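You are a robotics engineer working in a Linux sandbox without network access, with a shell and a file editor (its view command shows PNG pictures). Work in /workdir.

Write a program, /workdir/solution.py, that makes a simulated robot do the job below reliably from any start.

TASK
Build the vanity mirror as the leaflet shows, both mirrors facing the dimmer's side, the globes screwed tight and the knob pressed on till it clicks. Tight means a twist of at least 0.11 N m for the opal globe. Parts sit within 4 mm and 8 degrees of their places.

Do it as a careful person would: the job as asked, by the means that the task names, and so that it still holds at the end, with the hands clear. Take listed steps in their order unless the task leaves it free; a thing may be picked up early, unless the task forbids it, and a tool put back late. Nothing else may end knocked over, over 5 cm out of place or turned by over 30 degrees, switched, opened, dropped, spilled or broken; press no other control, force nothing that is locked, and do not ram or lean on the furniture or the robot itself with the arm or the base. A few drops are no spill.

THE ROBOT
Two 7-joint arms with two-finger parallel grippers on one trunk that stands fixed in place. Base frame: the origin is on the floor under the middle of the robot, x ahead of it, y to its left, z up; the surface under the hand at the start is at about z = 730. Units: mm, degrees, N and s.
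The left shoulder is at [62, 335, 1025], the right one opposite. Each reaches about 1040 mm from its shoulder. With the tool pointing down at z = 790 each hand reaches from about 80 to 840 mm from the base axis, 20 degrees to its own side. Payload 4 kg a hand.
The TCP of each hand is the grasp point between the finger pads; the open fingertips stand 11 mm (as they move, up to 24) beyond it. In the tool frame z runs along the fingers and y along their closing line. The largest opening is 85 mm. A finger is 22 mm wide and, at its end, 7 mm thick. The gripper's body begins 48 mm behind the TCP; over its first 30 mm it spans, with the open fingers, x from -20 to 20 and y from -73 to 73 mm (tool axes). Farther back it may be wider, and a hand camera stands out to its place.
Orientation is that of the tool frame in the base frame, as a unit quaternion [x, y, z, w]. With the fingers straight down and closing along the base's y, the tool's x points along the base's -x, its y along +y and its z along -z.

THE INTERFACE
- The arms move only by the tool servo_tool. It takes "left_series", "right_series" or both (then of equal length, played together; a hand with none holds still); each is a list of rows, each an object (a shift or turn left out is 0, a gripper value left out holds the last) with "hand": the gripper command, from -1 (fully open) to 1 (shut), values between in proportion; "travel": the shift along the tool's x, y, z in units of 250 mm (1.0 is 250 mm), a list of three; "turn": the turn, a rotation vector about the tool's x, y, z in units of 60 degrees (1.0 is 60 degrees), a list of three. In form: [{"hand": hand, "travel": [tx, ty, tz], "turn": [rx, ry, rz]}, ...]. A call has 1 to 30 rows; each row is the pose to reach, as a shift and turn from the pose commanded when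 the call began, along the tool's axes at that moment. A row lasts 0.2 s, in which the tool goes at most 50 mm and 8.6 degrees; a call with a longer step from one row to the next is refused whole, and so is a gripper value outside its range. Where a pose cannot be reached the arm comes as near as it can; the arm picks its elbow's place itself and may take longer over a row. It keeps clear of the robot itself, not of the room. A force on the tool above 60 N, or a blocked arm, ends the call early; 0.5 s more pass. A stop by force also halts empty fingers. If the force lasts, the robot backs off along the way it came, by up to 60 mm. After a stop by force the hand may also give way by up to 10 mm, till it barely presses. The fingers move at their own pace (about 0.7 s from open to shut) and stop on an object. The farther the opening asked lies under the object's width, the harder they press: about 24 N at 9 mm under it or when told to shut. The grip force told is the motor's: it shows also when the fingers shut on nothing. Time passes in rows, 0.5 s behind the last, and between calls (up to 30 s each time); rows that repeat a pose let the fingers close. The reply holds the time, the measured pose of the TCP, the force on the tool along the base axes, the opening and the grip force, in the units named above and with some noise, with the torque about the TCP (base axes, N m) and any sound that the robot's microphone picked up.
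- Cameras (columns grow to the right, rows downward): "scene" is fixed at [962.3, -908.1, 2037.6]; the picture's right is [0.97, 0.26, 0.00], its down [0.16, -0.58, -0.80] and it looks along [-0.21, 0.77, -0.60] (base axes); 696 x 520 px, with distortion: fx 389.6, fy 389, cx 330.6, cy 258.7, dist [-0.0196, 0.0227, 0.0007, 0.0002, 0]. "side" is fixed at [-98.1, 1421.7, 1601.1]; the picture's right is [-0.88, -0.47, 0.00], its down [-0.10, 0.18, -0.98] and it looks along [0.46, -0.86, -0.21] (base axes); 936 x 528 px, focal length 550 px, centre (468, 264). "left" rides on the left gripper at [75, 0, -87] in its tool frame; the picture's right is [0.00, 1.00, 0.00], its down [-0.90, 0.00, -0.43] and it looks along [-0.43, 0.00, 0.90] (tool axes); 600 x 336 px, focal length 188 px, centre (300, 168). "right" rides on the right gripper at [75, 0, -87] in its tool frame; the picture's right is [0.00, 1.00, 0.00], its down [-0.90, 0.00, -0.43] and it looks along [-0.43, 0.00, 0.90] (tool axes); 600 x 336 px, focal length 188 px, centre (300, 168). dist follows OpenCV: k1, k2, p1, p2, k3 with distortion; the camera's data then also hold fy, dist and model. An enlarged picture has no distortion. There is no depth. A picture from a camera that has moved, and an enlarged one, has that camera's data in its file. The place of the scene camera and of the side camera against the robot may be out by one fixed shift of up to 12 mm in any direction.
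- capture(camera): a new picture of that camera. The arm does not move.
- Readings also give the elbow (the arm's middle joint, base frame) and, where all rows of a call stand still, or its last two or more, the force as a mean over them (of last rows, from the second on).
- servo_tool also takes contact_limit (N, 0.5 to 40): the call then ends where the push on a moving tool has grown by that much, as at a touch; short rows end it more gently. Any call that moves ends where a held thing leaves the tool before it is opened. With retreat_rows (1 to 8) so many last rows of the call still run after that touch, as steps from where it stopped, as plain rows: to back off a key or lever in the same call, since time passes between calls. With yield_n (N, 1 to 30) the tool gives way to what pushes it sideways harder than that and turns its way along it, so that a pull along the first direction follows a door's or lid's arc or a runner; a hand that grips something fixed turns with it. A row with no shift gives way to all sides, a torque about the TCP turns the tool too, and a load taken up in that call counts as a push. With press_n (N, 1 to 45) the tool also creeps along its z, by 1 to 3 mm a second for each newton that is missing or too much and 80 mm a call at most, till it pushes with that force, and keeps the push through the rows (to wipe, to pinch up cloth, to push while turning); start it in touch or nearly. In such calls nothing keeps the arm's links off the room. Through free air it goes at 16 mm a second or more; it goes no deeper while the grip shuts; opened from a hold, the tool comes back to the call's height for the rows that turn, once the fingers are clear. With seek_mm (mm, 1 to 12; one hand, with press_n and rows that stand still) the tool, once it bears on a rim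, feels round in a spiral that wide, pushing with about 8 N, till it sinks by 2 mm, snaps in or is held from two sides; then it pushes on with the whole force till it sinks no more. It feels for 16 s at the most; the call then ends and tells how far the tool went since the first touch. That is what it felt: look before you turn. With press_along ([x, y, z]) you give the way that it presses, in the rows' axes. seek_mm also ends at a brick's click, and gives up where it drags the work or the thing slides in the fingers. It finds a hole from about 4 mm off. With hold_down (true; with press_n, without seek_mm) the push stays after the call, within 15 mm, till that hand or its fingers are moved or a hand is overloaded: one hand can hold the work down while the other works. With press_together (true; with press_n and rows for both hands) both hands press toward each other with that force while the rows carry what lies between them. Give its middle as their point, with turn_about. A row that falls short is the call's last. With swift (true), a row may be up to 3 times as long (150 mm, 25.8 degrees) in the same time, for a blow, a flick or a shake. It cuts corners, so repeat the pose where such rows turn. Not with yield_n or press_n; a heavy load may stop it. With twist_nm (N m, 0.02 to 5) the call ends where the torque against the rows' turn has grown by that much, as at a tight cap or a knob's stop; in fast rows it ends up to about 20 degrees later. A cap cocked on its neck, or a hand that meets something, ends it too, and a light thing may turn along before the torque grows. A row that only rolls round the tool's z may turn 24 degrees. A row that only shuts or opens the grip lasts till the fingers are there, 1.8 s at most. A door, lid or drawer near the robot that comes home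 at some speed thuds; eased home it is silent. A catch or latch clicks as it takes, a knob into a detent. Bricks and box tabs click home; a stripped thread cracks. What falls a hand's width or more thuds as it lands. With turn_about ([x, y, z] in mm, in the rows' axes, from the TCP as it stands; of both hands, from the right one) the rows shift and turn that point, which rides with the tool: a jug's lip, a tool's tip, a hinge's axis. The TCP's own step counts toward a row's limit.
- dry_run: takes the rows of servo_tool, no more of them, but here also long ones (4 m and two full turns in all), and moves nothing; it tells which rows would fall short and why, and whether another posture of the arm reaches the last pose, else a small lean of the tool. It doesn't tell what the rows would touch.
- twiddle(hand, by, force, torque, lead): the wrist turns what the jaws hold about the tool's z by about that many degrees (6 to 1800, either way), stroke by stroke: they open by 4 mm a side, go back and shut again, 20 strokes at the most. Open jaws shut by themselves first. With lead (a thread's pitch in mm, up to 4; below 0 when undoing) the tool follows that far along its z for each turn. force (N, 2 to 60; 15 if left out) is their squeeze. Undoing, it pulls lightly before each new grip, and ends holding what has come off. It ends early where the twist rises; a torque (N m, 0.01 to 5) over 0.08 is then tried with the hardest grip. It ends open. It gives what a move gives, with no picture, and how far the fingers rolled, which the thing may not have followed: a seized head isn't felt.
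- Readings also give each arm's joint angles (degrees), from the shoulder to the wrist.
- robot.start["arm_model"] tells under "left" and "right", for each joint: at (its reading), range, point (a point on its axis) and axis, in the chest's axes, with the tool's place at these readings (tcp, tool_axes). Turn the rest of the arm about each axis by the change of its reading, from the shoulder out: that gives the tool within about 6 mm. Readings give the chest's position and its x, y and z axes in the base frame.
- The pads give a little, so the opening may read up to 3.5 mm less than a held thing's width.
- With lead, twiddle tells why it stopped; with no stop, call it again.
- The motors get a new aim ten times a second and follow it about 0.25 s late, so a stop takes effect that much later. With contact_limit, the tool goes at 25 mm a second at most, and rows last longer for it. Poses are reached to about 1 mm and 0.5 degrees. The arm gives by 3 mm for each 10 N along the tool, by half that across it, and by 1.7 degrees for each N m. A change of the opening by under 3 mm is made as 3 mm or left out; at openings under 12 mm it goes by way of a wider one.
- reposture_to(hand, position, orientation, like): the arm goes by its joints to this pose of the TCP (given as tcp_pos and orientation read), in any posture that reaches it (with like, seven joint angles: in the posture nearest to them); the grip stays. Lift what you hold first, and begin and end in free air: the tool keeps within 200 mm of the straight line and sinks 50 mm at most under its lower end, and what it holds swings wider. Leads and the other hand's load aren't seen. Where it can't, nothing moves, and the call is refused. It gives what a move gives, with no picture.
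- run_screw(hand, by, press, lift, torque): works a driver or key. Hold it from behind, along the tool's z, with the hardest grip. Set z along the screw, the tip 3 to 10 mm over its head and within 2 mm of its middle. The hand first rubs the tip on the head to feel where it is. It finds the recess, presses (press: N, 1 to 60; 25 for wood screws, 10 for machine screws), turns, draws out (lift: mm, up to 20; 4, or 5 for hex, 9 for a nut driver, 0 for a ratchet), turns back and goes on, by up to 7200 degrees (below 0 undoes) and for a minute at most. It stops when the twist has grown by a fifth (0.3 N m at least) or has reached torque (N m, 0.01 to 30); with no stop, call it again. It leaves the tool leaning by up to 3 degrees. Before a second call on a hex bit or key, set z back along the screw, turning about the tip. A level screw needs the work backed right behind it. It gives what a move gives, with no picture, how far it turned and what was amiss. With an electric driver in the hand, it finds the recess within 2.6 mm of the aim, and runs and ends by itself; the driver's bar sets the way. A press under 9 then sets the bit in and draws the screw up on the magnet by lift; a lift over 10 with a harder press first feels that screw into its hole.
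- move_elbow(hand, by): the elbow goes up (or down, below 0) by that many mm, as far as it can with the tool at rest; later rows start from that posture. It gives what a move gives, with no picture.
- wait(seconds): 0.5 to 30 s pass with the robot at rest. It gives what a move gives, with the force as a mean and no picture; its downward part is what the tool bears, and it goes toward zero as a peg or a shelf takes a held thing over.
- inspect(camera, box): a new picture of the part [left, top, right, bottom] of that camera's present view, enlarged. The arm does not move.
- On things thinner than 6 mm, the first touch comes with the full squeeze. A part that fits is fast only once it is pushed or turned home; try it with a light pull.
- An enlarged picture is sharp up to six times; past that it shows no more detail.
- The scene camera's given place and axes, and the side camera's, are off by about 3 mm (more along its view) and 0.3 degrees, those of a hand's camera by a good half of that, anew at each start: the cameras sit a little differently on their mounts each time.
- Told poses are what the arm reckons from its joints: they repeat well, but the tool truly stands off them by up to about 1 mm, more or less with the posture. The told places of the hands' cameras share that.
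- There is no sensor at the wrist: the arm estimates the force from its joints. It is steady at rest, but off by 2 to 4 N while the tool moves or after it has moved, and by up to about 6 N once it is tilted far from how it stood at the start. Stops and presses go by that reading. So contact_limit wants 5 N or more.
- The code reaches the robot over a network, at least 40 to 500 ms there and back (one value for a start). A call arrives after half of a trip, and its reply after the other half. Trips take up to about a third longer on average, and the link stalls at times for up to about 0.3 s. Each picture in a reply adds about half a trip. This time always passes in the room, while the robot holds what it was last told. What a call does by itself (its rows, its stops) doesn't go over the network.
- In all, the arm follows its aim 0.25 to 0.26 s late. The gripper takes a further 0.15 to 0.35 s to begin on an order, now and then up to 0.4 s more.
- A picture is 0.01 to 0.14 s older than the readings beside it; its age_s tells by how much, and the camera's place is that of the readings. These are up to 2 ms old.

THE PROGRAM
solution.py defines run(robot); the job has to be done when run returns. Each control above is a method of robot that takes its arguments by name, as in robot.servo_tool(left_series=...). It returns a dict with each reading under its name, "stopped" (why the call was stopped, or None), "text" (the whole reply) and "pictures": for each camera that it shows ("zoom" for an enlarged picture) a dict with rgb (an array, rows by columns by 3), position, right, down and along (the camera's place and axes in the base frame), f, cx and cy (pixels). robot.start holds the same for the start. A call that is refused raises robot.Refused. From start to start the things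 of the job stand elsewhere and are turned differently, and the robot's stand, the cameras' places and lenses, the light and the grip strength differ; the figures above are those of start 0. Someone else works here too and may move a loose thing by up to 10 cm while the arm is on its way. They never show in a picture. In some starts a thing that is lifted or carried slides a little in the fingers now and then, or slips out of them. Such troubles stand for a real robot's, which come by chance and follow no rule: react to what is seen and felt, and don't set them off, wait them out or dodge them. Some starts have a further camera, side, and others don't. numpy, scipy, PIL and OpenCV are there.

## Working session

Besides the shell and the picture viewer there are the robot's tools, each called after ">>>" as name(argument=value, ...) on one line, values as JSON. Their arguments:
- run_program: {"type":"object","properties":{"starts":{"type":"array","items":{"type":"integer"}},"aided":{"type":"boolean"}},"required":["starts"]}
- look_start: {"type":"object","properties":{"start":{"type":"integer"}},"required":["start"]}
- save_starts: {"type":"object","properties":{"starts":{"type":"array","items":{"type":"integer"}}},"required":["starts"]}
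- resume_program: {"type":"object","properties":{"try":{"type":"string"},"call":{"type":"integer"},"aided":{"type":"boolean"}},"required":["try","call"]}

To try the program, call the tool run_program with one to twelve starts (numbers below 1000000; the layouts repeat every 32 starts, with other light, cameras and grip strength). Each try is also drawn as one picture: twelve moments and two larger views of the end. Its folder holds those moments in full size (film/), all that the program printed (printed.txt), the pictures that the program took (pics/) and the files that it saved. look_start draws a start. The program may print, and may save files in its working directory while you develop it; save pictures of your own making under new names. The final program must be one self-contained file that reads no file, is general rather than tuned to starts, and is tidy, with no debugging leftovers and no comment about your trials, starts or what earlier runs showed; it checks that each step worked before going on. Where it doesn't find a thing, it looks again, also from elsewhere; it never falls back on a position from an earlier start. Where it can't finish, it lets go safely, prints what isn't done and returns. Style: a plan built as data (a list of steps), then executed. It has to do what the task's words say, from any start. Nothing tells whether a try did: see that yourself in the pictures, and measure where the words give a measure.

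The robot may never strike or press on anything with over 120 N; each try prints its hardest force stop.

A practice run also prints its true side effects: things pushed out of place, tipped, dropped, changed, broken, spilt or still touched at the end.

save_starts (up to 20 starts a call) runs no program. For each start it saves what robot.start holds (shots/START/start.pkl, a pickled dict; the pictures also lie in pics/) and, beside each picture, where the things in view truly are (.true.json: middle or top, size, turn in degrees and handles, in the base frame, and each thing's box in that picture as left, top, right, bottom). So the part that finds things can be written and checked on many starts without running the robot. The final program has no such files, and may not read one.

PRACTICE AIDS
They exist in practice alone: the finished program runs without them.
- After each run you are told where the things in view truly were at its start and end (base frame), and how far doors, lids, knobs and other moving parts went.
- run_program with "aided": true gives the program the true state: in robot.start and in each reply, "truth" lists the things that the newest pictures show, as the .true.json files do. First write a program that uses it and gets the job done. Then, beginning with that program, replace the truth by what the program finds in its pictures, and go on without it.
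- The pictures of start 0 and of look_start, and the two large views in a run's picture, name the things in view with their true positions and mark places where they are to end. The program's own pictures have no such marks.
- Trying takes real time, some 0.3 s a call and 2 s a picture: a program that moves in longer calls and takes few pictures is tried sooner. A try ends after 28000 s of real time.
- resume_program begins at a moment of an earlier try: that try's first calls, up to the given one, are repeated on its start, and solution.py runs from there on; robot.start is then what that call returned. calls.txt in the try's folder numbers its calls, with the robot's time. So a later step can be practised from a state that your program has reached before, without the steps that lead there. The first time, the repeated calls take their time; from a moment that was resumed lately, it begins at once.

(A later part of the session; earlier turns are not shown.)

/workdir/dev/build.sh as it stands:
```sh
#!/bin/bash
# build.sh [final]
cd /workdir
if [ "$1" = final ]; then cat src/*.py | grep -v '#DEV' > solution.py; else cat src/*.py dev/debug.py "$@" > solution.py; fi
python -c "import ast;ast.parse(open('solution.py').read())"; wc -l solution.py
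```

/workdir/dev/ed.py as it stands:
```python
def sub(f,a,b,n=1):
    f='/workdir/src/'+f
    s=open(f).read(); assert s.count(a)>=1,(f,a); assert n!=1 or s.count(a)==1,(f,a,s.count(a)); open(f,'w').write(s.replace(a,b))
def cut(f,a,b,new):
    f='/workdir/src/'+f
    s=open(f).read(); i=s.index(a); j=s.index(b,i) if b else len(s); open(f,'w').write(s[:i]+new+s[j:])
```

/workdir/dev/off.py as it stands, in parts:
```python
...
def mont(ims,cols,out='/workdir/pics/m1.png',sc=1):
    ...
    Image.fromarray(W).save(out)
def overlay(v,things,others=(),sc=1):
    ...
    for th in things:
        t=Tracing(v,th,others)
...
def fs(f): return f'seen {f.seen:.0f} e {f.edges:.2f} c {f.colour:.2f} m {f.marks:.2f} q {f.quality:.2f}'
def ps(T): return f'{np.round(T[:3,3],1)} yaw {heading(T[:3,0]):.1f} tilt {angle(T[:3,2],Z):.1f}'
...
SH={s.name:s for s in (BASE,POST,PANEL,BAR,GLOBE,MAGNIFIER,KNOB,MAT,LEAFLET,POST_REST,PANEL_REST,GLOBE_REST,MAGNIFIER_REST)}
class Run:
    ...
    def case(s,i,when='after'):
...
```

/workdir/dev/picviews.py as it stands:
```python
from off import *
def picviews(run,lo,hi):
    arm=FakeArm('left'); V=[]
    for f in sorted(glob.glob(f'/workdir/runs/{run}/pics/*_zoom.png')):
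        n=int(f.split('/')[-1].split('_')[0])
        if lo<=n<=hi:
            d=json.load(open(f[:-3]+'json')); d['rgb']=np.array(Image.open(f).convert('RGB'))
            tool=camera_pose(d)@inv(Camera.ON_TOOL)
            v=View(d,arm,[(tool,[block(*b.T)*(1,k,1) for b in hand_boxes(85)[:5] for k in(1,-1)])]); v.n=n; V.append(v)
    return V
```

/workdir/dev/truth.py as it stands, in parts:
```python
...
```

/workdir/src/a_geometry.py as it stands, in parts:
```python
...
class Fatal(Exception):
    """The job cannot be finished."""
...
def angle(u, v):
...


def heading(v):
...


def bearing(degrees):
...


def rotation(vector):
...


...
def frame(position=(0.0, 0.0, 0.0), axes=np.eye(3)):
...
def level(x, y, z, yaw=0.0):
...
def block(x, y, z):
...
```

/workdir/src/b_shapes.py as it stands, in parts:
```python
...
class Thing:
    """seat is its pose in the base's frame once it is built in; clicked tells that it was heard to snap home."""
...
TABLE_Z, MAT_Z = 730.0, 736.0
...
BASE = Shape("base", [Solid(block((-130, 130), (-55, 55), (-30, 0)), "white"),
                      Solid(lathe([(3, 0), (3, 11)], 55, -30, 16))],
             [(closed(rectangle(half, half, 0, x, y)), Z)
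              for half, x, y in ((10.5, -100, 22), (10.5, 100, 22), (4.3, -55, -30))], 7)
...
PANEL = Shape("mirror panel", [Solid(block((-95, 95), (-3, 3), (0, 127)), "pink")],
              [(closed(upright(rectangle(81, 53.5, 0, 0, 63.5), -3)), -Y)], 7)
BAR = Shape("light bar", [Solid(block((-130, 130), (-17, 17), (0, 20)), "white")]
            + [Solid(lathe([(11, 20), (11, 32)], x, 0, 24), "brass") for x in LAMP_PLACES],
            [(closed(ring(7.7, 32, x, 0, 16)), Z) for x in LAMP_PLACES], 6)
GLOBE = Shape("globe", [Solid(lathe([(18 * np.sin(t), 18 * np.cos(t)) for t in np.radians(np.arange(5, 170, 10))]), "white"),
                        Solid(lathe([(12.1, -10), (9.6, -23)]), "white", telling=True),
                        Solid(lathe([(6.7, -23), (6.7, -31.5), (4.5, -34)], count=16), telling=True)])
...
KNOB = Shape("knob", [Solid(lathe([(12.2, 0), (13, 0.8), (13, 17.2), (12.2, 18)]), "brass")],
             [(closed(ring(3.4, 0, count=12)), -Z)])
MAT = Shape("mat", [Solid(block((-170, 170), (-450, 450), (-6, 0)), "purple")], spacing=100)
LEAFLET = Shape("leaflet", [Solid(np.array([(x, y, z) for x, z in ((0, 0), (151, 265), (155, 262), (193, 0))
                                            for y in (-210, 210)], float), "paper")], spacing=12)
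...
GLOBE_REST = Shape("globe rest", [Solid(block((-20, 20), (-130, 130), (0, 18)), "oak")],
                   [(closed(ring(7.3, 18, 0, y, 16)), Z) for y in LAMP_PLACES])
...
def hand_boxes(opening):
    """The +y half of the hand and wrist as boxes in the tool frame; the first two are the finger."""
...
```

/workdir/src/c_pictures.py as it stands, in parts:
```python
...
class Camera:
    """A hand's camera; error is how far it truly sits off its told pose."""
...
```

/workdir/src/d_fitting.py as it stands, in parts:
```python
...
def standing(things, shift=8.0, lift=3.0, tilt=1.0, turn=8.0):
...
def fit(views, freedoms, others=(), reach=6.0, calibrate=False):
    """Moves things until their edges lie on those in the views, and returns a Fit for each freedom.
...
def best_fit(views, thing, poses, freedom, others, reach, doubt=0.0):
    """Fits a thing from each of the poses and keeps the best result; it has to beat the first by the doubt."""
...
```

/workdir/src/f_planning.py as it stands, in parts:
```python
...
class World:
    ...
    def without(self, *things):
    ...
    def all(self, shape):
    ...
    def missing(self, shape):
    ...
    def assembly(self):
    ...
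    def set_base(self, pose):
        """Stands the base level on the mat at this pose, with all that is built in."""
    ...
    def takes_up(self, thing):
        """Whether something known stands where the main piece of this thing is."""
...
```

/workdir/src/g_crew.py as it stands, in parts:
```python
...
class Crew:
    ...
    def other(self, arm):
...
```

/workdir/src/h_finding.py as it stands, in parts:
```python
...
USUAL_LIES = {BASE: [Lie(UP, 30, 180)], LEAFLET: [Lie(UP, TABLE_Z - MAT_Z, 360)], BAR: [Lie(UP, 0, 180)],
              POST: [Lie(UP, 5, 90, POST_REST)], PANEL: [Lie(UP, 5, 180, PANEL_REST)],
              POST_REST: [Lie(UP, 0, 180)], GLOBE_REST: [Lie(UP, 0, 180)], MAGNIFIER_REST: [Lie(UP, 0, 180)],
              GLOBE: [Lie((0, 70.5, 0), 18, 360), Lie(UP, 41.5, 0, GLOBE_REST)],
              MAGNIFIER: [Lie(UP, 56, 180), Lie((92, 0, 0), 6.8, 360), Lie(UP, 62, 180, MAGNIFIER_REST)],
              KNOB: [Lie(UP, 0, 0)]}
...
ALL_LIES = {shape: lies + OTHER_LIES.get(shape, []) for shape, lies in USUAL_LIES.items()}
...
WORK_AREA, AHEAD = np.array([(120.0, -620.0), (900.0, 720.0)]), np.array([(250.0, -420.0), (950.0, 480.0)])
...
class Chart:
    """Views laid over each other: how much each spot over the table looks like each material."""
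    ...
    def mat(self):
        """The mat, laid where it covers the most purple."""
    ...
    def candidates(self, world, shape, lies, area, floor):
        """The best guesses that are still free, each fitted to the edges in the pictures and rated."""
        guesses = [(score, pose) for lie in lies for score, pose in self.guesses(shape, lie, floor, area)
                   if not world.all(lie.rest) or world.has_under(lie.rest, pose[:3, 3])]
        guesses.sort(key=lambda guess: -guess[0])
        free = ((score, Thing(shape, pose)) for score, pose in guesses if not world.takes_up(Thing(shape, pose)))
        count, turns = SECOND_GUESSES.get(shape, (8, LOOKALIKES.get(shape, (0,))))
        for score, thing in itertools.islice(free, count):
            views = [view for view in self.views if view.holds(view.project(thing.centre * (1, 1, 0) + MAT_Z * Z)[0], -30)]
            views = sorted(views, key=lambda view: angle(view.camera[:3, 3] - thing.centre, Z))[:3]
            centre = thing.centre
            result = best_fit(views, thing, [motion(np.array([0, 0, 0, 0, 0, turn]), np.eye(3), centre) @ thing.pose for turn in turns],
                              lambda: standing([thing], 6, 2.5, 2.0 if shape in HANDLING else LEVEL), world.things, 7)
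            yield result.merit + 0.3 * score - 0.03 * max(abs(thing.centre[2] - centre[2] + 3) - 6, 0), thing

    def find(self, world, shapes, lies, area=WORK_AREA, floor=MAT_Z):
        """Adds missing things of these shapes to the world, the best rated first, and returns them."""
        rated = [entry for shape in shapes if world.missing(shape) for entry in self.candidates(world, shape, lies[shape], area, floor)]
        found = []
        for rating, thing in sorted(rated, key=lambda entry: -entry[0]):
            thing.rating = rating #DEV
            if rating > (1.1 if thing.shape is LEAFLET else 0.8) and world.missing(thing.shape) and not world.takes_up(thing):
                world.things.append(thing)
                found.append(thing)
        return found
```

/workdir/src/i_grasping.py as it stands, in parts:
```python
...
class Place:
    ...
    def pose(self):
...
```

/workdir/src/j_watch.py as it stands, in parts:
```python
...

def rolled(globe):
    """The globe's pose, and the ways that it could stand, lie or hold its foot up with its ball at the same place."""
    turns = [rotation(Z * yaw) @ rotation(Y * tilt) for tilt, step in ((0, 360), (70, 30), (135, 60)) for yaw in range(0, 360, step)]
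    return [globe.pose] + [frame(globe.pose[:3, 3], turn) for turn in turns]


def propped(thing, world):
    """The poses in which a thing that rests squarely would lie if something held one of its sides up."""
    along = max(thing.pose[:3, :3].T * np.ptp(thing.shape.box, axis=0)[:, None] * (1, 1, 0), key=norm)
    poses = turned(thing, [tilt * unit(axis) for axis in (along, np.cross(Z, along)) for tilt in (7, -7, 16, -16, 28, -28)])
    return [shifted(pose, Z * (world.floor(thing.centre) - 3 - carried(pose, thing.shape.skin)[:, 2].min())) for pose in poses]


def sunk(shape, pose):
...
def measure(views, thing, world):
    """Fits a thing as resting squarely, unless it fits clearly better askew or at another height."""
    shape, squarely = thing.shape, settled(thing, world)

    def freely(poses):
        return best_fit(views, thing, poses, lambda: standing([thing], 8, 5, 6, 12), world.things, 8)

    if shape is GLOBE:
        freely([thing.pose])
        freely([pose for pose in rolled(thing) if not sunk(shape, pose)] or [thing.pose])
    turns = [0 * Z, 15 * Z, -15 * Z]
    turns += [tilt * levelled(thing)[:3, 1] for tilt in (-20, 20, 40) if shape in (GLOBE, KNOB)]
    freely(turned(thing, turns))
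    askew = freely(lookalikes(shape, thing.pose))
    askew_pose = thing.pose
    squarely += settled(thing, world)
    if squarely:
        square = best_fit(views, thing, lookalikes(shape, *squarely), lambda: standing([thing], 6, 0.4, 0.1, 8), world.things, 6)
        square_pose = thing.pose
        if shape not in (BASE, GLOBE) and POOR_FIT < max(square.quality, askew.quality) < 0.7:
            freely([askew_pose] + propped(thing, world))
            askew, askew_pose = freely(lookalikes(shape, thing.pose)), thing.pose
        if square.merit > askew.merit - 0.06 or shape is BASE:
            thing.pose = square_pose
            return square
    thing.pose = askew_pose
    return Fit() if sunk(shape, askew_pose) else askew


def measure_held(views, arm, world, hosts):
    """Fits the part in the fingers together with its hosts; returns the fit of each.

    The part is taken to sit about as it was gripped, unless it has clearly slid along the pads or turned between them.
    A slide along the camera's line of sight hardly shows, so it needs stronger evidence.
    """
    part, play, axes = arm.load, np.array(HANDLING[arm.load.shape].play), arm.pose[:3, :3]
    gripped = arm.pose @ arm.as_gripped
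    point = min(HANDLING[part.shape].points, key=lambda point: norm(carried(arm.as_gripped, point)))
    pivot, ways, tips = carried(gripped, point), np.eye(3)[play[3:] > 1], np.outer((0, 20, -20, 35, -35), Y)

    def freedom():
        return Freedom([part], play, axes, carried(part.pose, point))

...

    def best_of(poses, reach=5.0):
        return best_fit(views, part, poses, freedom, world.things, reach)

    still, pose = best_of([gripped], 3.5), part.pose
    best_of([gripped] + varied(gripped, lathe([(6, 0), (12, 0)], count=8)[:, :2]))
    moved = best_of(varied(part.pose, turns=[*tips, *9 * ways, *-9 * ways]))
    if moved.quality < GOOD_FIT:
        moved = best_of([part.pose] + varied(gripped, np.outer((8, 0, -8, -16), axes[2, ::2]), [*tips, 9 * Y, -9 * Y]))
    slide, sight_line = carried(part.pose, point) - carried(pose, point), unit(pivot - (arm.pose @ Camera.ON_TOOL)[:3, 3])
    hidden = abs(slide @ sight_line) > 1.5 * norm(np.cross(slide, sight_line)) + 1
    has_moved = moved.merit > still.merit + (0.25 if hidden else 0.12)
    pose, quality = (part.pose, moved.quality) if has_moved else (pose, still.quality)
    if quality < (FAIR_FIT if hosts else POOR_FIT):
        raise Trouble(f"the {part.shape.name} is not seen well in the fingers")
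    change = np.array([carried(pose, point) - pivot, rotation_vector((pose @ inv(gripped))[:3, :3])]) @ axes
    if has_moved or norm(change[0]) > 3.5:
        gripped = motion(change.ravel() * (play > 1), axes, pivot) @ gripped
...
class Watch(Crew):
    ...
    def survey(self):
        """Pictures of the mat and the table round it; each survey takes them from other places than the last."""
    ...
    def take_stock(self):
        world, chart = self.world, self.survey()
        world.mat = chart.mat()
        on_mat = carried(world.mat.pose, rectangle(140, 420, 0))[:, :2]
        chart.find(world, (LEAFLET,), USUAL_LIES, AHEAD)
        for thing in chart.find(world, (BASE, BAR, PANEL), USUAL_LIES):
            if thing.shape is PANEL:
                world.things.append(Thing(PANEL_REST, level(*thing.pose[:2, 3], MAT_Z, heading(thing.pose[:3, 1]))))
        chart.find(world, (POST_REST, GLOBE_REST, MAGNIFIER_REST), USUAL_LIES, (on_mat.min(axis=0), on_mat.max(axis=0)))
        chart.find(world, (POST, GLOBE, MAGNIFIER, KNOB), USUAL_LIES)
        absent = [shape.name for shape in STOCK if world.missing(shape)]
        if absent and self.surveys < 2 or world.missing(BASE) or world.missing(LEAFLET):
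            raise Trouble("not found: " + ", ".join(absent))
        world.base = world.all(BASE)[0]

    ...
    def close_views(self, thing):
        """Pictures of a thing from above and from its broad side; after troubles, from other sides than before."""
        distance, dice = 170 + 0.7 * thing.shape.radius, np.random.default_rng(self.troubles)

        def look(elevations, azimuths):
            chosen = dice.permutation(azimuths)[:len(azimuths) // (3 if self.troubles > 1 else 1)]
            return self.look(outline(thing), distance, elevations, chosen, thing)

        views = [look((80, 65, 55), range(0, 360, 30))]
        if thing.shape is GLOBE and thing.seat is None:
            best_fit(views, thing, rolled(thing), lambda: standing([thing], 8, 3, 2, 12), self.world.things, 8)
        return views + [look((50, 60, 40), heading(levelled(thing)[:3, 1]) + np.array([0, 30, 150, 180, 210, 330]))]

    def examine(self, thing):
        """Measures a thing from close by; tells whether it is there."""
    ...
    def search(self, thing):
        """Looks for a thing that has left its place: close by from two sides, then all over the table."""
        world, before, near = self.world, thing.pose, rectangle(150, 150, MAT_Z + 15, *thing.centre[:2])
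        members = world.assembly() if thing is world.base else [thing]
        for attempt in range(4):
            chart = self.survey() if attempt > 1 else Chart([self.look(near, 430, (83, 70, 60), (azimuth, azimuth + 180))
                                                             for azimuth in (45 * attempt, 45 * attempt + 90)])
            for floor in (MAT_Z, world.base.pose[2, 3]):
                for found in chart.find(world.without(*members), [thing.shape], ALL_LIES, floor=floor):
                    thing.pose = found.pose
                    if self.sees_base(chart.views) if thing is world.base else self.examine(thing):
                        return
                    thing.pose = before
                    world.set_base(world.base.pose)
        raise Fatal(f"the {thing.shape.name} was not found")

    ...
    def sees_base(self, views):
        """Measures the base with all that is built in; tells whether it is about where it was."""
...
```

View /workdir/pics/m1.png

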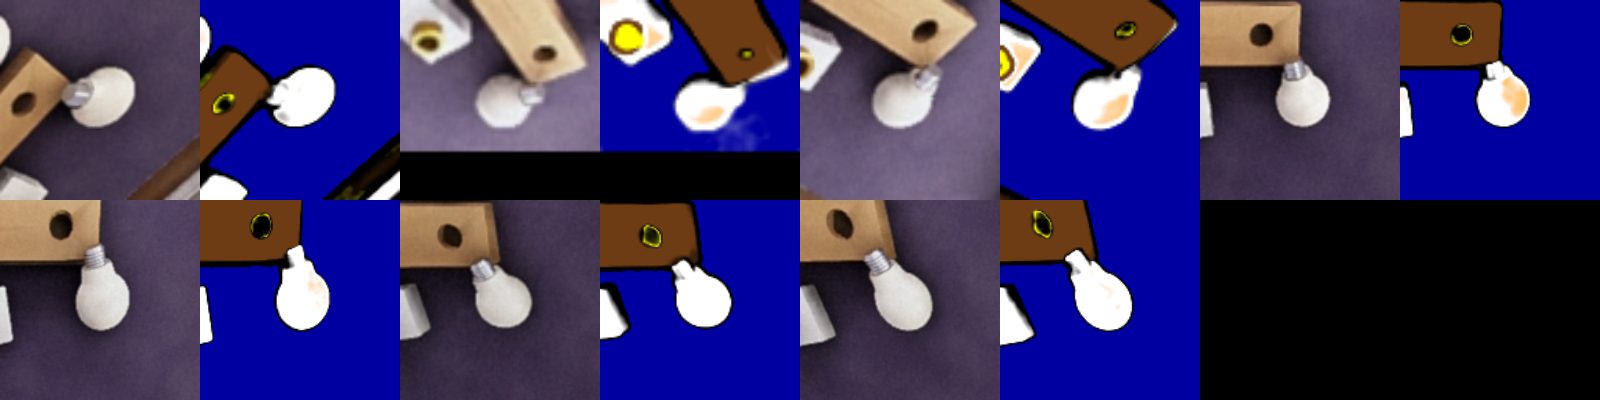

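```bash
cd /workdir; grep -n " globe s\|examine\|locate\|search\|calibrate\|find " runs/042_start60/debug.txt | awk -F: '$1>225' | grep -v "q0\.[012]" | cut -c1-170 | head -40; grep -n "def takes_up" -A12 src/f_planning.py; grep -n "def missing" -A3 src/f_planning.py; grep -n "def without" -A4 src/f_planning.py
```

```text
230:338     best#1067+8 v52+3 globe s199 e0.38 m0.52 q0.32 431.8,691.4,782.8 y155.3 t71.2 mv 6.4/64.1 T 191.8,764.5,30.2 y107 t71
231:338     best#1075+8 v41+3 globe s523 e0.44 m0.36 q0.36 262.1,-197.9,787.2 y60.9 t69.6 mv 5.1/21.2 T 15.5,-8.5,34.4 y-110 t71
232:338     best#1083+8 v39+3 globe s513 e0.36 m0.36 q0.30 497.2,-306.2,782.9 y-52.0 t70.9 mv 6.5/45.0 T 38.5,-189.2,24.3 y16 t110
233:338     best#1091+8 v39+3 globe s436 e0.39 m0.49 q0.32 507.3,-368.1,783.0 y-50.5 t69.9 mv 4.4/46.0 T 48.6,-251.3,24.3 y16 t110
236:338     best#1115+8 v43+3 globe s525 e0.41 m0.43 q0.33 467.9,-116.8,777.9 y-5.2 t70.3 mv 15.8/174.1 T 6.4,-5.0,19.2 y16 t110
237:338     best#1123+8 v49+3 globe s16 e0.94 m0.50 q0.30 855.6,267.6,783.9 y48.1 t70.5 mv 10.6/90.3 T 396.5,373.0,25.2 y16 t110
240:338     best#1147+8 v45+3 globe s402 e0.39 m0.26 q0.33 241.2,-80.4,778.7 y-176.8 t71.0 mv 9.1/44.5 T 1.7,-4.0,26.1 y107 t71
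242:338     best#1163+8 v49+3 globe s54 e0.84 m0.79 q0.84 889.2,275.5,784.5 y-15.6 t70.5 mv 5.1/43.3 T 427.9,388.5,25.8 y16 t110
243:338     find ['globe'] [('globe', '889.2,275.5,784.5 y-15.6 t70.5', np.float64(1.41), 'T 427.9,388.5,25.8 y16 t110')]
244:338 examine (call 162) globe
251:408     best#1219+8 v62+3 globe s468 e0.78 m0.62 q0.76 462.4,-108.1,754.5 y21.0 t70.9 mv 2.4/7.6 T 1.3,0.1,-4.1 y16 t110
253:408     best#1235+8 v59+2 globe s79 e0.80 m0.83 q0.79 716.2,-628.6,755.2 y-173.0 t70.1 mv 9.3/7.4 T 269.7,-516.7,-3.5 y16 t110
257:408     best#1267+8 v68+3 globe s90 e0.47 m0.84 q0.41 890.7,235.0,754.1 y8.2 t70.4 mv 16.0/174.0 T 429.2,344.9,-4.6 y16 t110
260:408     best#1291+8 v68+3 globe s94 e0.72 m0.85 q0.72 805.6,226.4,754.6 y-17.0 t70.5 mv 6.2/3.4 T 344.4,339.7,-4.1 y16 t110
261:408     best#1299+8 v71+3 globe s463 e0.46 m0.47 q0.35 620.0,693.3,754.5 y13.2 t70.4 mv 9.0/41.6 T 158.6,802.5,-4.2 y16 t110
265:408     find ['globe'] [('globe', '716.2,-628.6,755.2 y-173.0 t70.1', np.float64(1.41), 'T 269.7,-516.7,-3.5 y16 t110')]
266:408 examine (call 204) globe
274:424     best#1381+8 v60+3 globe s543 e0.72 m0.68 q0.68 250.2,-80.8,769.7 y-72.1 t70.4 mv 14.3/2.7 T 0.9,2.4,17.0 y107 t71
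275:424     best#1389+8 v62+3 globe s509 e0.46 m0.54 q0.37 465.7,-109.5,782.2 y14.4 t70.9 mv 10.8/179.5 T 4.3,-0.4,23.5 y16 t110
276:424     best#1397+8 v59+3 globe s508 e0.40 m0.55 q0.33 503.5,-368.5,782.6 y74.1 t70.1 mv 6.7/9.5 T 47.4,-264.7,23.9 y16 t110
277:424     best#1405+8 v71+1 globe s119 e0.36 m0.81 q0.31 861.9,675.3,784.7 y167.5 t70.4 mv 1.4/42.6 T 415.3,784.7,26.0 y16 t110
278:424     best#1413+8 v59+3 globe s504 e0.40 m0.34 q0.33 492.1,-296.4,781.8 y76.6 t71.4 mv 7.4/7.6 T 36.2,-192.8,23.2 y16 t110
279:424     best#1421+8 v59+3 globe s525 e0.37 m0.46 q0.30 483.5,-236.1,784.6 y-54.9 t70.8 mv 4.6/41.8 T 25.2,-118.9,26.0 y16 t110
280:424     best#1429+8 v60+3 globe s534 e0.65 m0.65 q0.58 249.2,-185.1,774.0 y67.6 t69.3 mv 11.2/126.1 T 3.3,3.9,21.1 y-110 t71
281:424     best#1437+8 v61+3 globe s520 e0.43 m0.42 q0.34 363.1,-128.9,779.1 y-179.6 t70.8 mv 6.4/0.4 T 14.7,7.1,26.5 y-122 t71
282:424     best#1445+8 v59+2 globe s60 e0.80 m0.75 q0.78 704.0,-610.1,785.2 y57.1 t70.5 mv 8.7/1.8 T 245.8,-505.5,26.5 y16 t110
287:424     best#1485+8 v62+3 globe s455 e0.37 m0.43 q0.31 608.4,-171.8,782.4 y18.9 t70.6 mv 5.7/5.4 T 147.3,-63.3,23.7 y16 t110
288:424     find ['globe'] [('globe', '704.0,-610.1,785.2 y57.1 t70.5', np.float64(1.34), 'T 245.8,-505.5,26.5 y16 t110')]
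289:424 examine (call 209) globe
296:437 !! search: Fatal the globe was not found
297:437 !! calibrate: Fatal the globe was not found
41:    def takes_up(self, thing):
42-        """Whether something known stands where the main piece of this thing is."""
43-        solid = thing.shape.solids[0]
44-        points = carried(thing.pose, (solid.centre + np.vstack([solid.corners, solid.centre])) / 2)
45-        return any(np.mean((local(other.pose, points) @ piece.planes[:, :3].T + piece.planes[:, 3]).max(axis=1) < 0) > 0.1
46-                   for other in self.things for piece in other.shape.solids
47-                   if norm(other.centre - thing.centre) < other.shape.radius + thing.shape.radius)
48-
49-
50-class Room:
51-    """Tells how far a hand and its load are from the things around."""
52-
53-    FAR = 40.0
20:    def missing(self, shape):
21-        return STOCK[shape] - len(self.all(shape))
22-
23-    def has_under(self, shape, point):
14:    def without(self, *things):
15-        return replace(self, things=[thing for thing in self.things if thing not in things])
16-
17-    def all(self, shape):
18-        return [thing for thing in self.things if thing.shape is shape]
```

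```bash
cd /workdir; export PYTHONPATH=$PYTHONPATH:/workdir/dev; cat > dev/t_seen.py <<'E'
from off import *
import re,collections
S=collections.defaultdict(list)
for f in sorted(glob.glob('/workdir/runs/0[234]*/debug.txt')):
    for l in open(f):
        if 'calibrate (call' in l: break
        m=re.search(r'best#\S+ v\d+\+(\d) ([a-z ]+) s(\d+) e(\S+) m(\S+) q(\S+) (\S+) .* T (\S+)',l)
        if m:
            d=norm(np.array(m[8].split(','),float)[:2]); S[m[2]].append((d<12,int(m[3]),float(m[6])+.5*float(m[5]),f.split('/')[-2],m[7]))
for k,a in S.items():
    r=SH[k].radius; t=np.array([(e[1],e[2]) for e in a if e[0] and e[2]>.7]); fl=[e for e in a if not e[0] and e[2]>.85]
    if len(t): print(k,'r %.0f'%r,'true n',len(t),'seen/r pct0,1,5,50',np.round(np.percentile(t[:,0]/r,[0,1,5,50]),1),'merit',np.round(np.percentile(t[:,1],[0,1,5,50]),2),'| false>0.85:',len(fl),[(round(e[1]/r,1),round(e[2],2)) for e in sorted(fl,key=lambda e:-e[2])[:14]])
E
python dev/t_seen.py | sed 's/np.float64//g'
```

```text
base r 143 true n 106 seen/r pct0,1,5,50 [14.6 14.6 14.9 17.3] merit [1.07 1.08 1.18 1.28] | false>0.85: 0 []
light bar r 132 true n 106 seen/r pct0,1,5,50 [22.2 22.8 24.6 30.4] merit [0.94 0.94 0.97 1.17] | false>0.85: 43 [((28.0), 1.09), ((21.8), 1.03), ((28.1), 1.02), ((27.2), 1.02), ((27.3), 0.99), ((29.9), 0.98), ((27.0), 0.98), ((27.9), 0.96), ((21.4), 0.95), ((29.9), 0.94), ((27.2), 0.94), ((27.1), 0.94), ((28.8), 0.93), ((24.6), 0.93)]
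mirror panel r 114 true n 106 seen/r pct0,1,5,50 [13.6 13.6 16.2 23.7] merit [0.8  0.83 0.98 1.07] | false>0.85: 0 []
post rest r 68 true n 86 seen/r pct0,1,5,50 [17.2 17.3 17.5 19.3] merit [0.91 0.94 0.96 1.03] | false>0.85: 0 []
post r 82 true n 210 seen/r pct0,1,5,50 [5.7 5.8 6.8 9.5] merit [0.84 0.87 0.94 1.14] | false>0.85: 0 []
globe r 26 true n 421 seen/r pct0,1,5,50 [ 9.1 10.2 12.  18.2] merit [0.78 0.88 1.08 1.28] | false>0.85: 17 [((2.0), 1.3), ((2.0), 1.28), ((1.9), 1.25), ((2.5), 1.22), ((3.1), 1.15), ((1.7), 1.14), ((1.5), 1.08), ((2.7), 1.03), ((1.9), 0.99), ((1.1), 0.99), ((9.4), 0.96), ((3.6), 0.91), ((2.0), 0.91), ((2.0), 0.88)]
magnifier r 41 true n 104 seen/r pct0,1,5,50 [ 7.7  8.3  8.4 15. ] merit [0.75 0.75 0.8  1.03] | false>0.85: 1 [((1.2), 0.89)]
knob r 15 true n 106 seen/r pct0,1,5,50 [ 7.7 12.  12.3 24.3] merit [0.8  0.82 0.87 1.04] | false>0.85: 0 []
magnifier rest r 41 true n 7 seen/r pct0,1,5,50 [21. 21. 21. 21.] merit [1.31 1.31 1.31 1.36] | false>0.85: 0 []
```

```bash
cd /workdir; export PYTHONPATH=$PYTHONPATH:/workdir/dev; cp -r src dev/src_v1; grep -n "def play" -B1 -A5 src/i_grasping.py; python - <<'E'
from ed import *
sub('h_finding.py','''            yield result.merit + 0.3 * score - 0.03''','''            evidence = min(result.seen / min(6 * shape.radius, 400), 1)
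            yield evidence * result.merit + 0.3 * score - 0.03''')
sub('h_finding.py','''each fitted to the edges in the pictures and rated."""''','''each fitted to the edges in the pictures and rated; hidden ones rate low."""''')
cut('j_watch.py','''        members = world.assembly() if thing''','''        raise Fatal(f"the {thing.shape.name} was not found")''','''        others = world.without(*world.assembly() if thing is world.base else [thing])
        for attempt in range(4):
            chart = self.survey() if attempt > 1 else Chart([self.look(near, 430, (83, 70, 60), (azimuth, azimuth + 180))
                                                             for azimuth in (45 * attempt, 45 * attempt + 90)])
            for found in chart.likeliest(others, thing.shape, (MAT_Z, world.base.pose[2, 3]))[:3]:
                thing.pose = found.pose
                if self.sees_base(chart.views) if thing is world.base else self.examine(thing) and not others.takes_up(thing):
                    return
                thing.pose = before
                world.set_base(world.base.pose)
''')
sub('h_finding.py','''    def find(self, world, shapes, lies, area=WORK_AREA, floor=MAT_Z):
        """Adds missing things of these shapes to the world, the best rated first, and returns them."""
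        rated = [entry for shape in shapes if world.missing(shape) for entry in self.candidates(world, shape, lies[shape], area, floor)]
''','''    def likeliest(self, world, shape, floors):
        """Separate free places where a thing may have come to lie in any way, the best rated first."""
        rated = [entry for floor in floors for entry in self.candidates(world, shape, ALL_LIES[shape], WORK_AREA, floor)]
        found = []
        for rating, thing in sorted(rated, key=lambda entry: -entry[0]):
            if rating > 0.75 and not world.takes_up(thing) and all(norm(thing.centre - other.centre) > 15 for other in found):
                found.append(thing)
        return found

    def find(self, world, shapes, area=WORK_AREA):
        """Adds missing things of these shapes to the world, the best rated first, and returns them."""
        rated = [entry for shape in shapes if world.missing(shape)
                 for entry in self.candidates(world, shape, USUAL_LIES[shape], area, MAT_Z)]
''')
sub('j_watch.py','(LEAFLET,), USUAL_LIES, AHEAD','(LEAFLET,), AHEAD')
sub('j_watch.py','(BASE, BAR, PANEL), USUAL_LIES)','(BASE, BAR, PANEL))')
sub('j_watch.py','MAGNIFIER_REST), USUAL_LIES, (','MAGNIFIER_REST), (')
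sub('j_watch.py','MAGNIFIER, KNOB), USUAL_LIES)','MAGNIFIER, KNOB))')
sub('j_watch.py','''    turns = [rotation(Z * yaw) @ rotation(Y * tilt) for tilt, step in ((0, 360), (70, 30), (135, 60)) for yaw in range(0, 360, step)]
''','''    turns = [rotation(Z * yaw) @ rotation(Y * tilt)
             for tilt, step in ((0, 360), (70, 30), (105, 30), (140, 45)) for yaw in range(0, 360, step)]
''')
E
sed -n '/def search/,/def locate(/p' src/j_watch.py; grep -n "find\|Chart" dev/debug.py | cut -c1-260
python - <<'E'
import glob,pickle,numpy as np,re
a=[]
for f in sorted(glob.glob('/workdir/runs/03[5-8]*/debug.txt')):
    L=open(f).read().split('\n'); 
    for i,l in enumerate(L):
        if ' sight (call' in l:
            m=re.search(r'best#\S+ v\S+ globe s(\d+) e(\S+) m(\S+) q(\S+)',' '.join(L[i+1:i+3]))
            if m: a.append([float(x) for x in m.groups()])
a=np.array(a); print(len(a)); print(np.round(np.percentile(a,[0,1,5,10,25,50],axis=0),2))
E
```

```text
    def search(self, thing):
        """Looks for a thing that has left its place: close by from two sides, then all over the table."""
        world, before, near = self.world, thing.pose, rectangle(150, 150, MAT_Z + 15, *thing.centre[:2])
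        others = world.without(*world.assembly() if thing is world.base else [thing])
        for attempt in range(4):
            chart = self.survey() if attempt > 1 else Chart([self.look(near, 430, (83, 70, 60), (azimuth, azimuth + 180))
                                                             for azimuth in (45 * attempt, 45 * attempt + 90)])
            for found in chart.likeliest(others, thing.shape, (MAT_Z, world.base.pose[2, 3]))[:3]:
                thing.pose = found.pose
                if self.sees_base(chart.views) if thing is world.base else self.examine(thing) and not others.takes_up(thing):
                    return
                thing.pose = before
                world.set_base(world.base.pose)
        raise Fatal(f"the {thing.shape.name} was not found")

    def locate(self, thing, *elsewhere):
61:_find0=Chart.find
62:def _find(self,world,shapes,*a,**k):
64:    try: r=_find0(self,world,shapes,*a,**k)
66:    _p('    find',[s.name for s in shapes],[(t.shape.name,_ps(t.pose),round(t.rating,2),_terr(t)) for t in r]); return r
67:Chart.find=_find
412
[[1.6200e+02 3.1000e-01 2.8000e-01 2.3000e-01]
 [2.8122e+02 6.5000e-01 5.7000e-01 4.7000e-01]
 [3.1900e+02 7.1000e-01 6.9000e-01 5.1000e-01]
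 [3.2300e+02 7.3000e-01 7.3000e-01 5.4000e-01]
 [3.7675e+02 7.7000e-01 7.7000e-01 5.6000e-01]
 [4.3600e+02 8.0000e-01 8.2000e-01 6.1000e-01]]
```

```bash
cd /workdir; export PYTHONPATH=$PYTHONPATH:/workdir/dev; grep -n "play" src/i_grasping.py; python - <<'E'
from ed import *
sub('j_watch.py','''    slide, sight_line =''','''    if part.shape is GLOBE and moved.marks < 0.6:
        moved = best_of(rolled(part))
    slide, sight_line =''')
sub('j_watch.py','''    A slide along the camera's line of sight hardly shows, so it needs stronger evidence.
''','''    A slide along the camera's line of sight hardly shows, so it needs stronger evidence. A globe's foot is looked for
    all round if it is not seen where it should be.
''')
E
cat > dev/t_foot.py <<'E'
"""the real wrong-way grasp of 041_start10172, replayed from its pictures"""
from picviews import *
class A: pass
run='041_start10172'
def tool(n): return picviews(run,n,n)[0].told@inv(Camera.ON_TOOL)
believed=frame((461.8,-109.3,755.1),rotation(Z*161)@rotation(Y*42)); true=frame((461.9,-109.4,754.7),rotation(Z*19)@rotation(Y*110))
ims=[]
for a,b in((313,314),(318,319),(323,324)):
    V=picviews(run,a,b); arm=A(); arm.pose=tool(b); g=arm.load=Thing(GLOBE,np.eye(4)); arm.as_gripped=inv(tool(308))@believed
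    for v in V: v.robot=[(arm.pose,[block(*bb.T)*(1,k,1) for bb in hand_boxes(35)[:5] for k in(1,-1)])]
    T=arm.pose@inv(tool(308))@true
    g.pose=arm.pose@arm.as_gripped; f=fit(V,[standing([g],1,1,1,1)],[g],3.5)[0]; print('believed',fs(f),ps(g.pose))
    g.pose=T; f=fit(V,[standing([g],1,1,1,1)],[g],3.5)[0]; print('true    ',fs(f),ps(g.pose))
    try: f=measure_held(V,arm,World([g]),[])[0]
    except Trouble as e: print(e); continue
    print('  result',fs(f),ps(g.pose),'axis err',round(angle(g.pose[:3,2],T[:3,2])))
    ims+=[overlay(v,[g],[g]) for v in V]
mont(ims,2,sc=.7)
E
python dev/t_foot.py
```

```text
20:        self.play, self.slack, self.stand_off = (1.5, 0.5, 1.5, wobble, 3.0, wobble), slack, stand_off
believed seen 299 e 0.31 c 0.30 m 0.23 q 0.22 [266.5  36.2 995.6] yaw 112.4 tilt 2.0
true     seen 298 e 0.45 c 0.29 m 0.60 q 0.32 [266.1  36.  996. ] yaw 126.8 tilt 137.3
  result seen 298 e 0.60 c 0.43 m 0.67 q 0.47 [264.2  41.2 993.4] yaw 178.0 tilt 137.7 axis err 4
believed seen 284 e 0.26 c 0.31 m 0.24 q 0.19 [265.9  37.5 970.8] yaw 103.3 tilt 43.6
true     seen 279 e 0.46 c 0.32 m 0.55 q 0.33 [264.6  37.6 971.2] yaw 104.4 tilt 100.3
the globe is not seen well in the fingers
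believed seen 281 e 0.26 c 0.28 m 0.35 q 0.19 [265.7  37.5 955.7] yaw 103.1 tilt 42.8
true     seen 277 e 0.44 c 0.34 m 0.48 q 0.32 [264.5  36.9 956.2] yaw 105.0 tilt 100.9
  result seen 293 e 0.56 c 0.63 m 0.63 q 0.48 [264.8  40.7 949.9] yaw 143.2 tilt 100.4 axis err 1
```

```bash
cd /workdir; export PYTHONPATH=$PYTHONPATH:/workdir/dev; python - <<'E'
from ed import *
sub('j_watch.py','''    def best_of(poses, reach=5.0):
        return best_fit(views, part, poses, freedom, world.things, reach)
''','''    def best_of(poses, reach=5.0, doubt=0.0):
        return best_fit(views, part, poses, freedom, world.things, reach, doubt)
''')
sub('j_watch.py','moved = best_of(rolled(part))','moved = best_of(rolled(part), doubt=0.15)')
E
cat > dev/t_foot2.py <<'E'
from off import *
class A: pass
rng=np.random.default_rng(int(sys.argv[1]))
for pat in sys.argv[2:]:
    R=Run(pat); out=[]; seen=set(); k=0
    for i,F in enumerate(R.fits):
        if not(F['free'][0][0][1]==.5 and F['free'][0][0][4]==3 and len(F['before'])>1 and F['before'][0][0][0]=='globe'): continue
        k+=1
        if k%3!=1: continue
        V,Fr,O,_=R.case(i); part=Fr[0].things[0]; T=part.pose.copy(); arm=A(); arm.load=part
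        arm.pose=min([p for p,_ in V[0].robot],key=lambda p:norm(p[:3,3]-part.centre))
        ang=rng.uniform(45,170); axis=T[:3,:3]@bearing(rng.uniform(0,360))
        arm.as_gripped=inv(arm.pose)@frame(T[:3,3],rotation(axis*ang)@T[:3,:3])
        try: f=measure_held(V,arm,World(O),Fr[1].things)[0]; out.append(f'{ang:.0f}>{angle(part.pose[:3,2],T[:3,2]):.0f}(m{f.marks:.2f})')
        except Trouble: out.append(f'{ang:.0f}>T')
    print(pat,*out,flush=True)
E
(python dev/t_foot2.py 1 038_start136 038_start137 038_start138 038_start139 037_start133 &  python dev/t_foot2.py 2 038_start140 038_start141 038_start142 038_start143 042_start28; wait)
```

```text
038_start140 78>42(m0.59) 147>0(m0.88) 120>1(m0.74) 68>0(m0.91)
038_start136 109>T 63>1(m0.86) 84>0(m0.83) 148>0(m0.84)
038_start141 79>0(m0.67) 115>T 99>T 98>0(m0.84)
038_start137 114>0(m0.86) 139>0(m0.86) 86>0(m0.85) 83>102(m0.64)
038_start142 166>T 94>T 88>T 156>0(m0.81)
038_start138 62>0(m0.82) 70>T 139>0(m0.77) 106>T
038_start143 85>1(m0.80) 104>T 58>0(m0.82) 70>0(m0.90)
038_start139 165>0(m0.81) 113>0(m0.78) 65>0(m0.81) 110>0(m0.82)
042_start28 130>0(m0.82) 126>1(m0.78) 110>0(m0.79) 153>152(m0.35)
037_start133 123>0(m0.85) 122>0(m0.90) 50>0(m0.78) 102>T 125>0(m0.74) 119>119(m0.50) 150>T 109>T 63>1(m0.71) 130>T 69>1(m0.74) 69>68(m0.41) 152>0(m0.73) 155>T 79>0(m0.77) 126>1(m0.72) 149>1(m0.82)
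```

```bash
cd /workdir; export PYTHONPATH=$PYTHONPATH:/workdir/dev; python - <<'E'
from ed import *
cut('j_watch.py','def rolled(globe):','def propped(','''def rolled(pose, tilts=(0, 70, 105, 140)):
    """A globe's poses with its ball at the same place and its foot pointing all round, at each of the tilts."""
    return [frame(pose[:3, 3], rotation(Z * yaw) @ rotation(Y * tilt))
            for tilt in tilts for yaw in np.linspace(0, 360, int(1 + 12 * np.sin(np.radians(tilt))), endpoint=False)]


''')
sub('j_watch.py','freely([pose for pose in rolled(thing) if not sunk(shape, pose)] or [thing.pose])','freely([pose for pose in [thing.pose] + rolled(thing.pose) if not sunk(shape, pose)] or [thing.pose])')
sub('j_watch.py','best_fit(views, thing, rolled(thing), lambda','best_fit(views, thing, [thing.pose] + rolled(thing.pose), lambda')
sub('j_watch.py','moved = best_of(rolled(part), doubt=0.15)','moved = best_of([part.pose] + rolled(pose, range(0, 141, 35)), doubt=0.15)')
E
sed -i 's/if k%3!=1: continue/if k%3!=1 or k>14: continue/' dev/t_foot2.py
(python dev/t_foot2.py 1 038_start136 038_start137 038_start138 038_start139 037_start133 &  python dev/t_foot2.py 2 038_start140 038_start141 038_start142 038_start143 042_start28; wait); awk 'length>140' src/*.py
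```

```text
038_start136 109>0(m0.90) 63>0(m0.86) 84>0(m0.83) 148>0(m0.84)
038_start140 78>42(m0.59) 147>0(m0.87) 120>1(m0.74) 68>0(m0.91)
038_start137 114>0(m0.86) 139>0(m0.86) 86>0(m0.85) 83>102(m0.64)
038_start141 79>0(m0.67) 115>0(m0.77) 99>0(m0.81) 98>0(m0.84)
038_start142 166>0(m0.90) 94>0(m0.93) 88>T 156>0(m0.81)
038_start138 62>0(m0.82) 70>0(m0.85) 139>0(m0.77) 106>0(m0.85)
038_start143 85>1(m0.80) 104>1(m0.81) 58>0(m0.82) 70>0(m0.90)
038_start139 165>0(m0.81) 113>0(m0.78) 65>0(m0.81) 110>0(m0.82)
042_start28 130>0(m0.82) 126>1(m0.78) 110>0(m0.79) 153>1(m0.78)
037_start133 123>0(m0.85) 122>0(m0.89) 50>0(m0.78) 102>T 125>0(m0.75)
```

```bash
cd /workdir; export PYTHONPATH=$PYTHONPATH:/workdir/dev; cat > dev/t_prop.py <<'E'
from picviews import *
for run,lo,hi in(('041_start10172',296,299),('039_start28',255,258),('039_start28',252,255)):
  V=picviews(run,lo,hi); out=[]
  for yaw,p in((0,(456,-103,754)),(161,(462,-109,755)),(200,(459,-112,752))):
    rest=Thing(GLOBE_REST,level(416,-243,736,0)); g=Thing(GLOBE,frame(p,rotation(Z*yaw)@rotation(Y*70))); W=World([rest,g]); W.mat=Thing(MAT,level(391,46,730,0))
    best_fit(V[:1],g,[g.pose]+rolled(g.pose),lambda: standing([g], 8, 3, 2, 12),W.things,8)
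    f=measure(V,g,W); out.append(f'q{f.quality:.2f} h{heading(g.pose[:3,2]):.0f} t{angle(g.pose[:3,2],Z):.0f}')
  print(run,len(V),out)
R=Run('042_start60')
for a in R.arms.values(): a.error=np.eye(4)
V,Fr,O,_=R.case(80,'before'); W=World([o for o in O if o.shape is not GLOBE]); ch=Chart(R.V[3:18]); W.mat=ch.mat()
print([(t.shape.name,np.round(t.centre),round(t.rating,2)) for t in ch.find(W,(GLOBE,))])
W2=W.without(min(W.all(GLOBE),key=lambda t:norm(t.centre-(454,-111,756)))); W2.base=W.all(BASE)[0]
print([np.round(t.centre) for t in ch.likeliest(W2,GLOBE,(MAT_Z,766))])
E
python dev/t_prop.py | sed 's/np.float64//g; s/array//g'; dev/build.sh
```

```text
041_start10172 2 ['q0.88 h19 t110', 'q0.88 h19 t110', 'q0.88 h19 t110']
039_start28 2 ['q0.11 h91 t71', 'q0.16 h90 t101', 'q0.22 h92 t101']
039_start28 2 ['q0.54 h-27 t71', 'q0.54 h-27 t71', 'q0.74 h-136 t70']
[('globe', ([ 243., -194.,  752.]), (1.59)), ('globe', ([247., -73., 752.]), (1.56)), ('globe', ([ 357., -132.,  754.]), (1.55)), ('globe', ([ 454., -107.,  754.]), (1.23))]
[([ 454., -107.,  754.]), ([590., 702., 752.]), ([ 476., -234.,  777.])]
2222 solution.py
```

```bash
cd /workdir; python - <<'E'
from PIL import Image, ImageDraw
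import glob,re
r='039_start28'
fs=[f for f in sorted(glob.glob(f'runs/{r}/pics/*_zoom.png')) if 243<int(f.split('/')[-1][:3])<313][:24]
M=Image.new('RGB',(6*260,4*146))
for i,f in enumerate(fs):
    im=Image.open(f).convert('RGB').resize((260,146)); ImageDraw.Draw(im).text((4,4),f.split('/')[-1][:3],fill=(255,255,0)); M.paste(im,((i%6)*260,(i//6)*146))
M.save('pics/m28.png')
E
```

```text
(no output)
```

View /workdir/pics/m28.png

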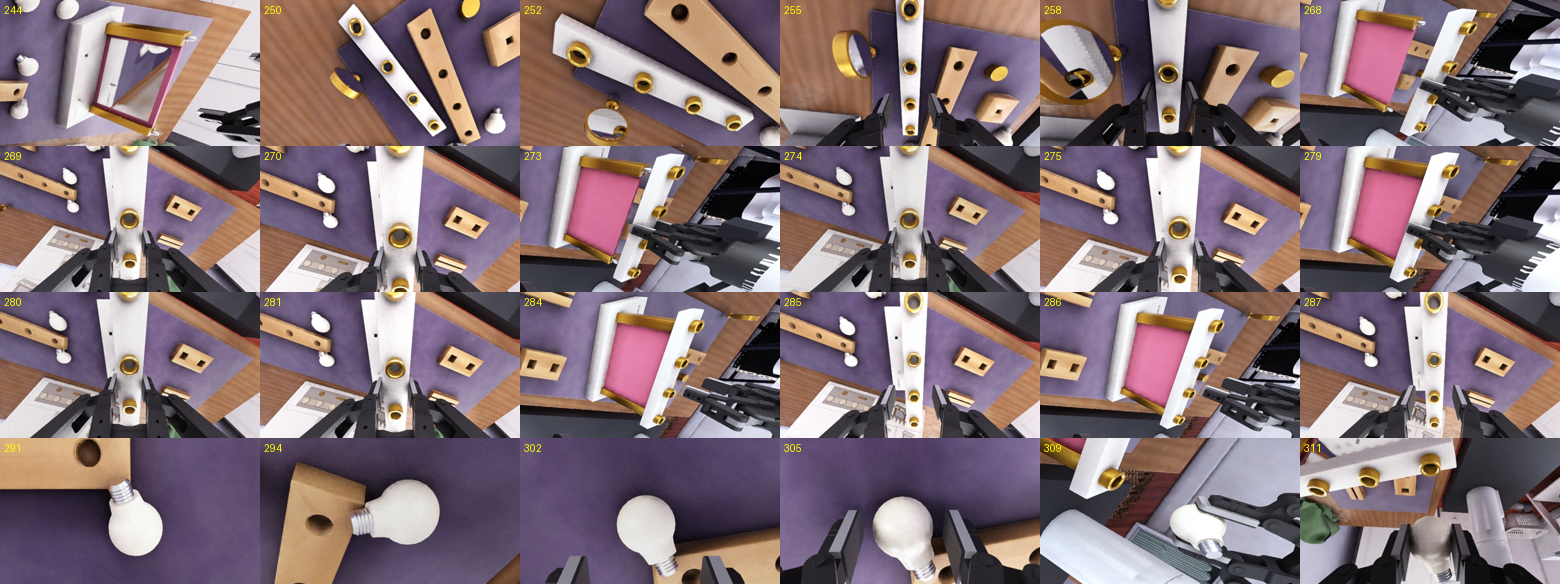

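```bash
cd /workdir; export PYTHONPATH=$PYTHONPATH:/workdir/dev; sed -i "s/('039_start28',255,258),('039_start28',252,255)/('039_start28',291,294)/; /^R=Run/,\$d" dev/t_prop.py; python dev/t_prop.py
```

```text
041_start10172 2 ['q0.88 h19 t110', 'q0.88 h19 t110', 'q0.88 h19 t110']
039_start28 2 ['q0.72 h20 t108', 'q0.72 h20 t108', 'q0.72 h20 t108']
```

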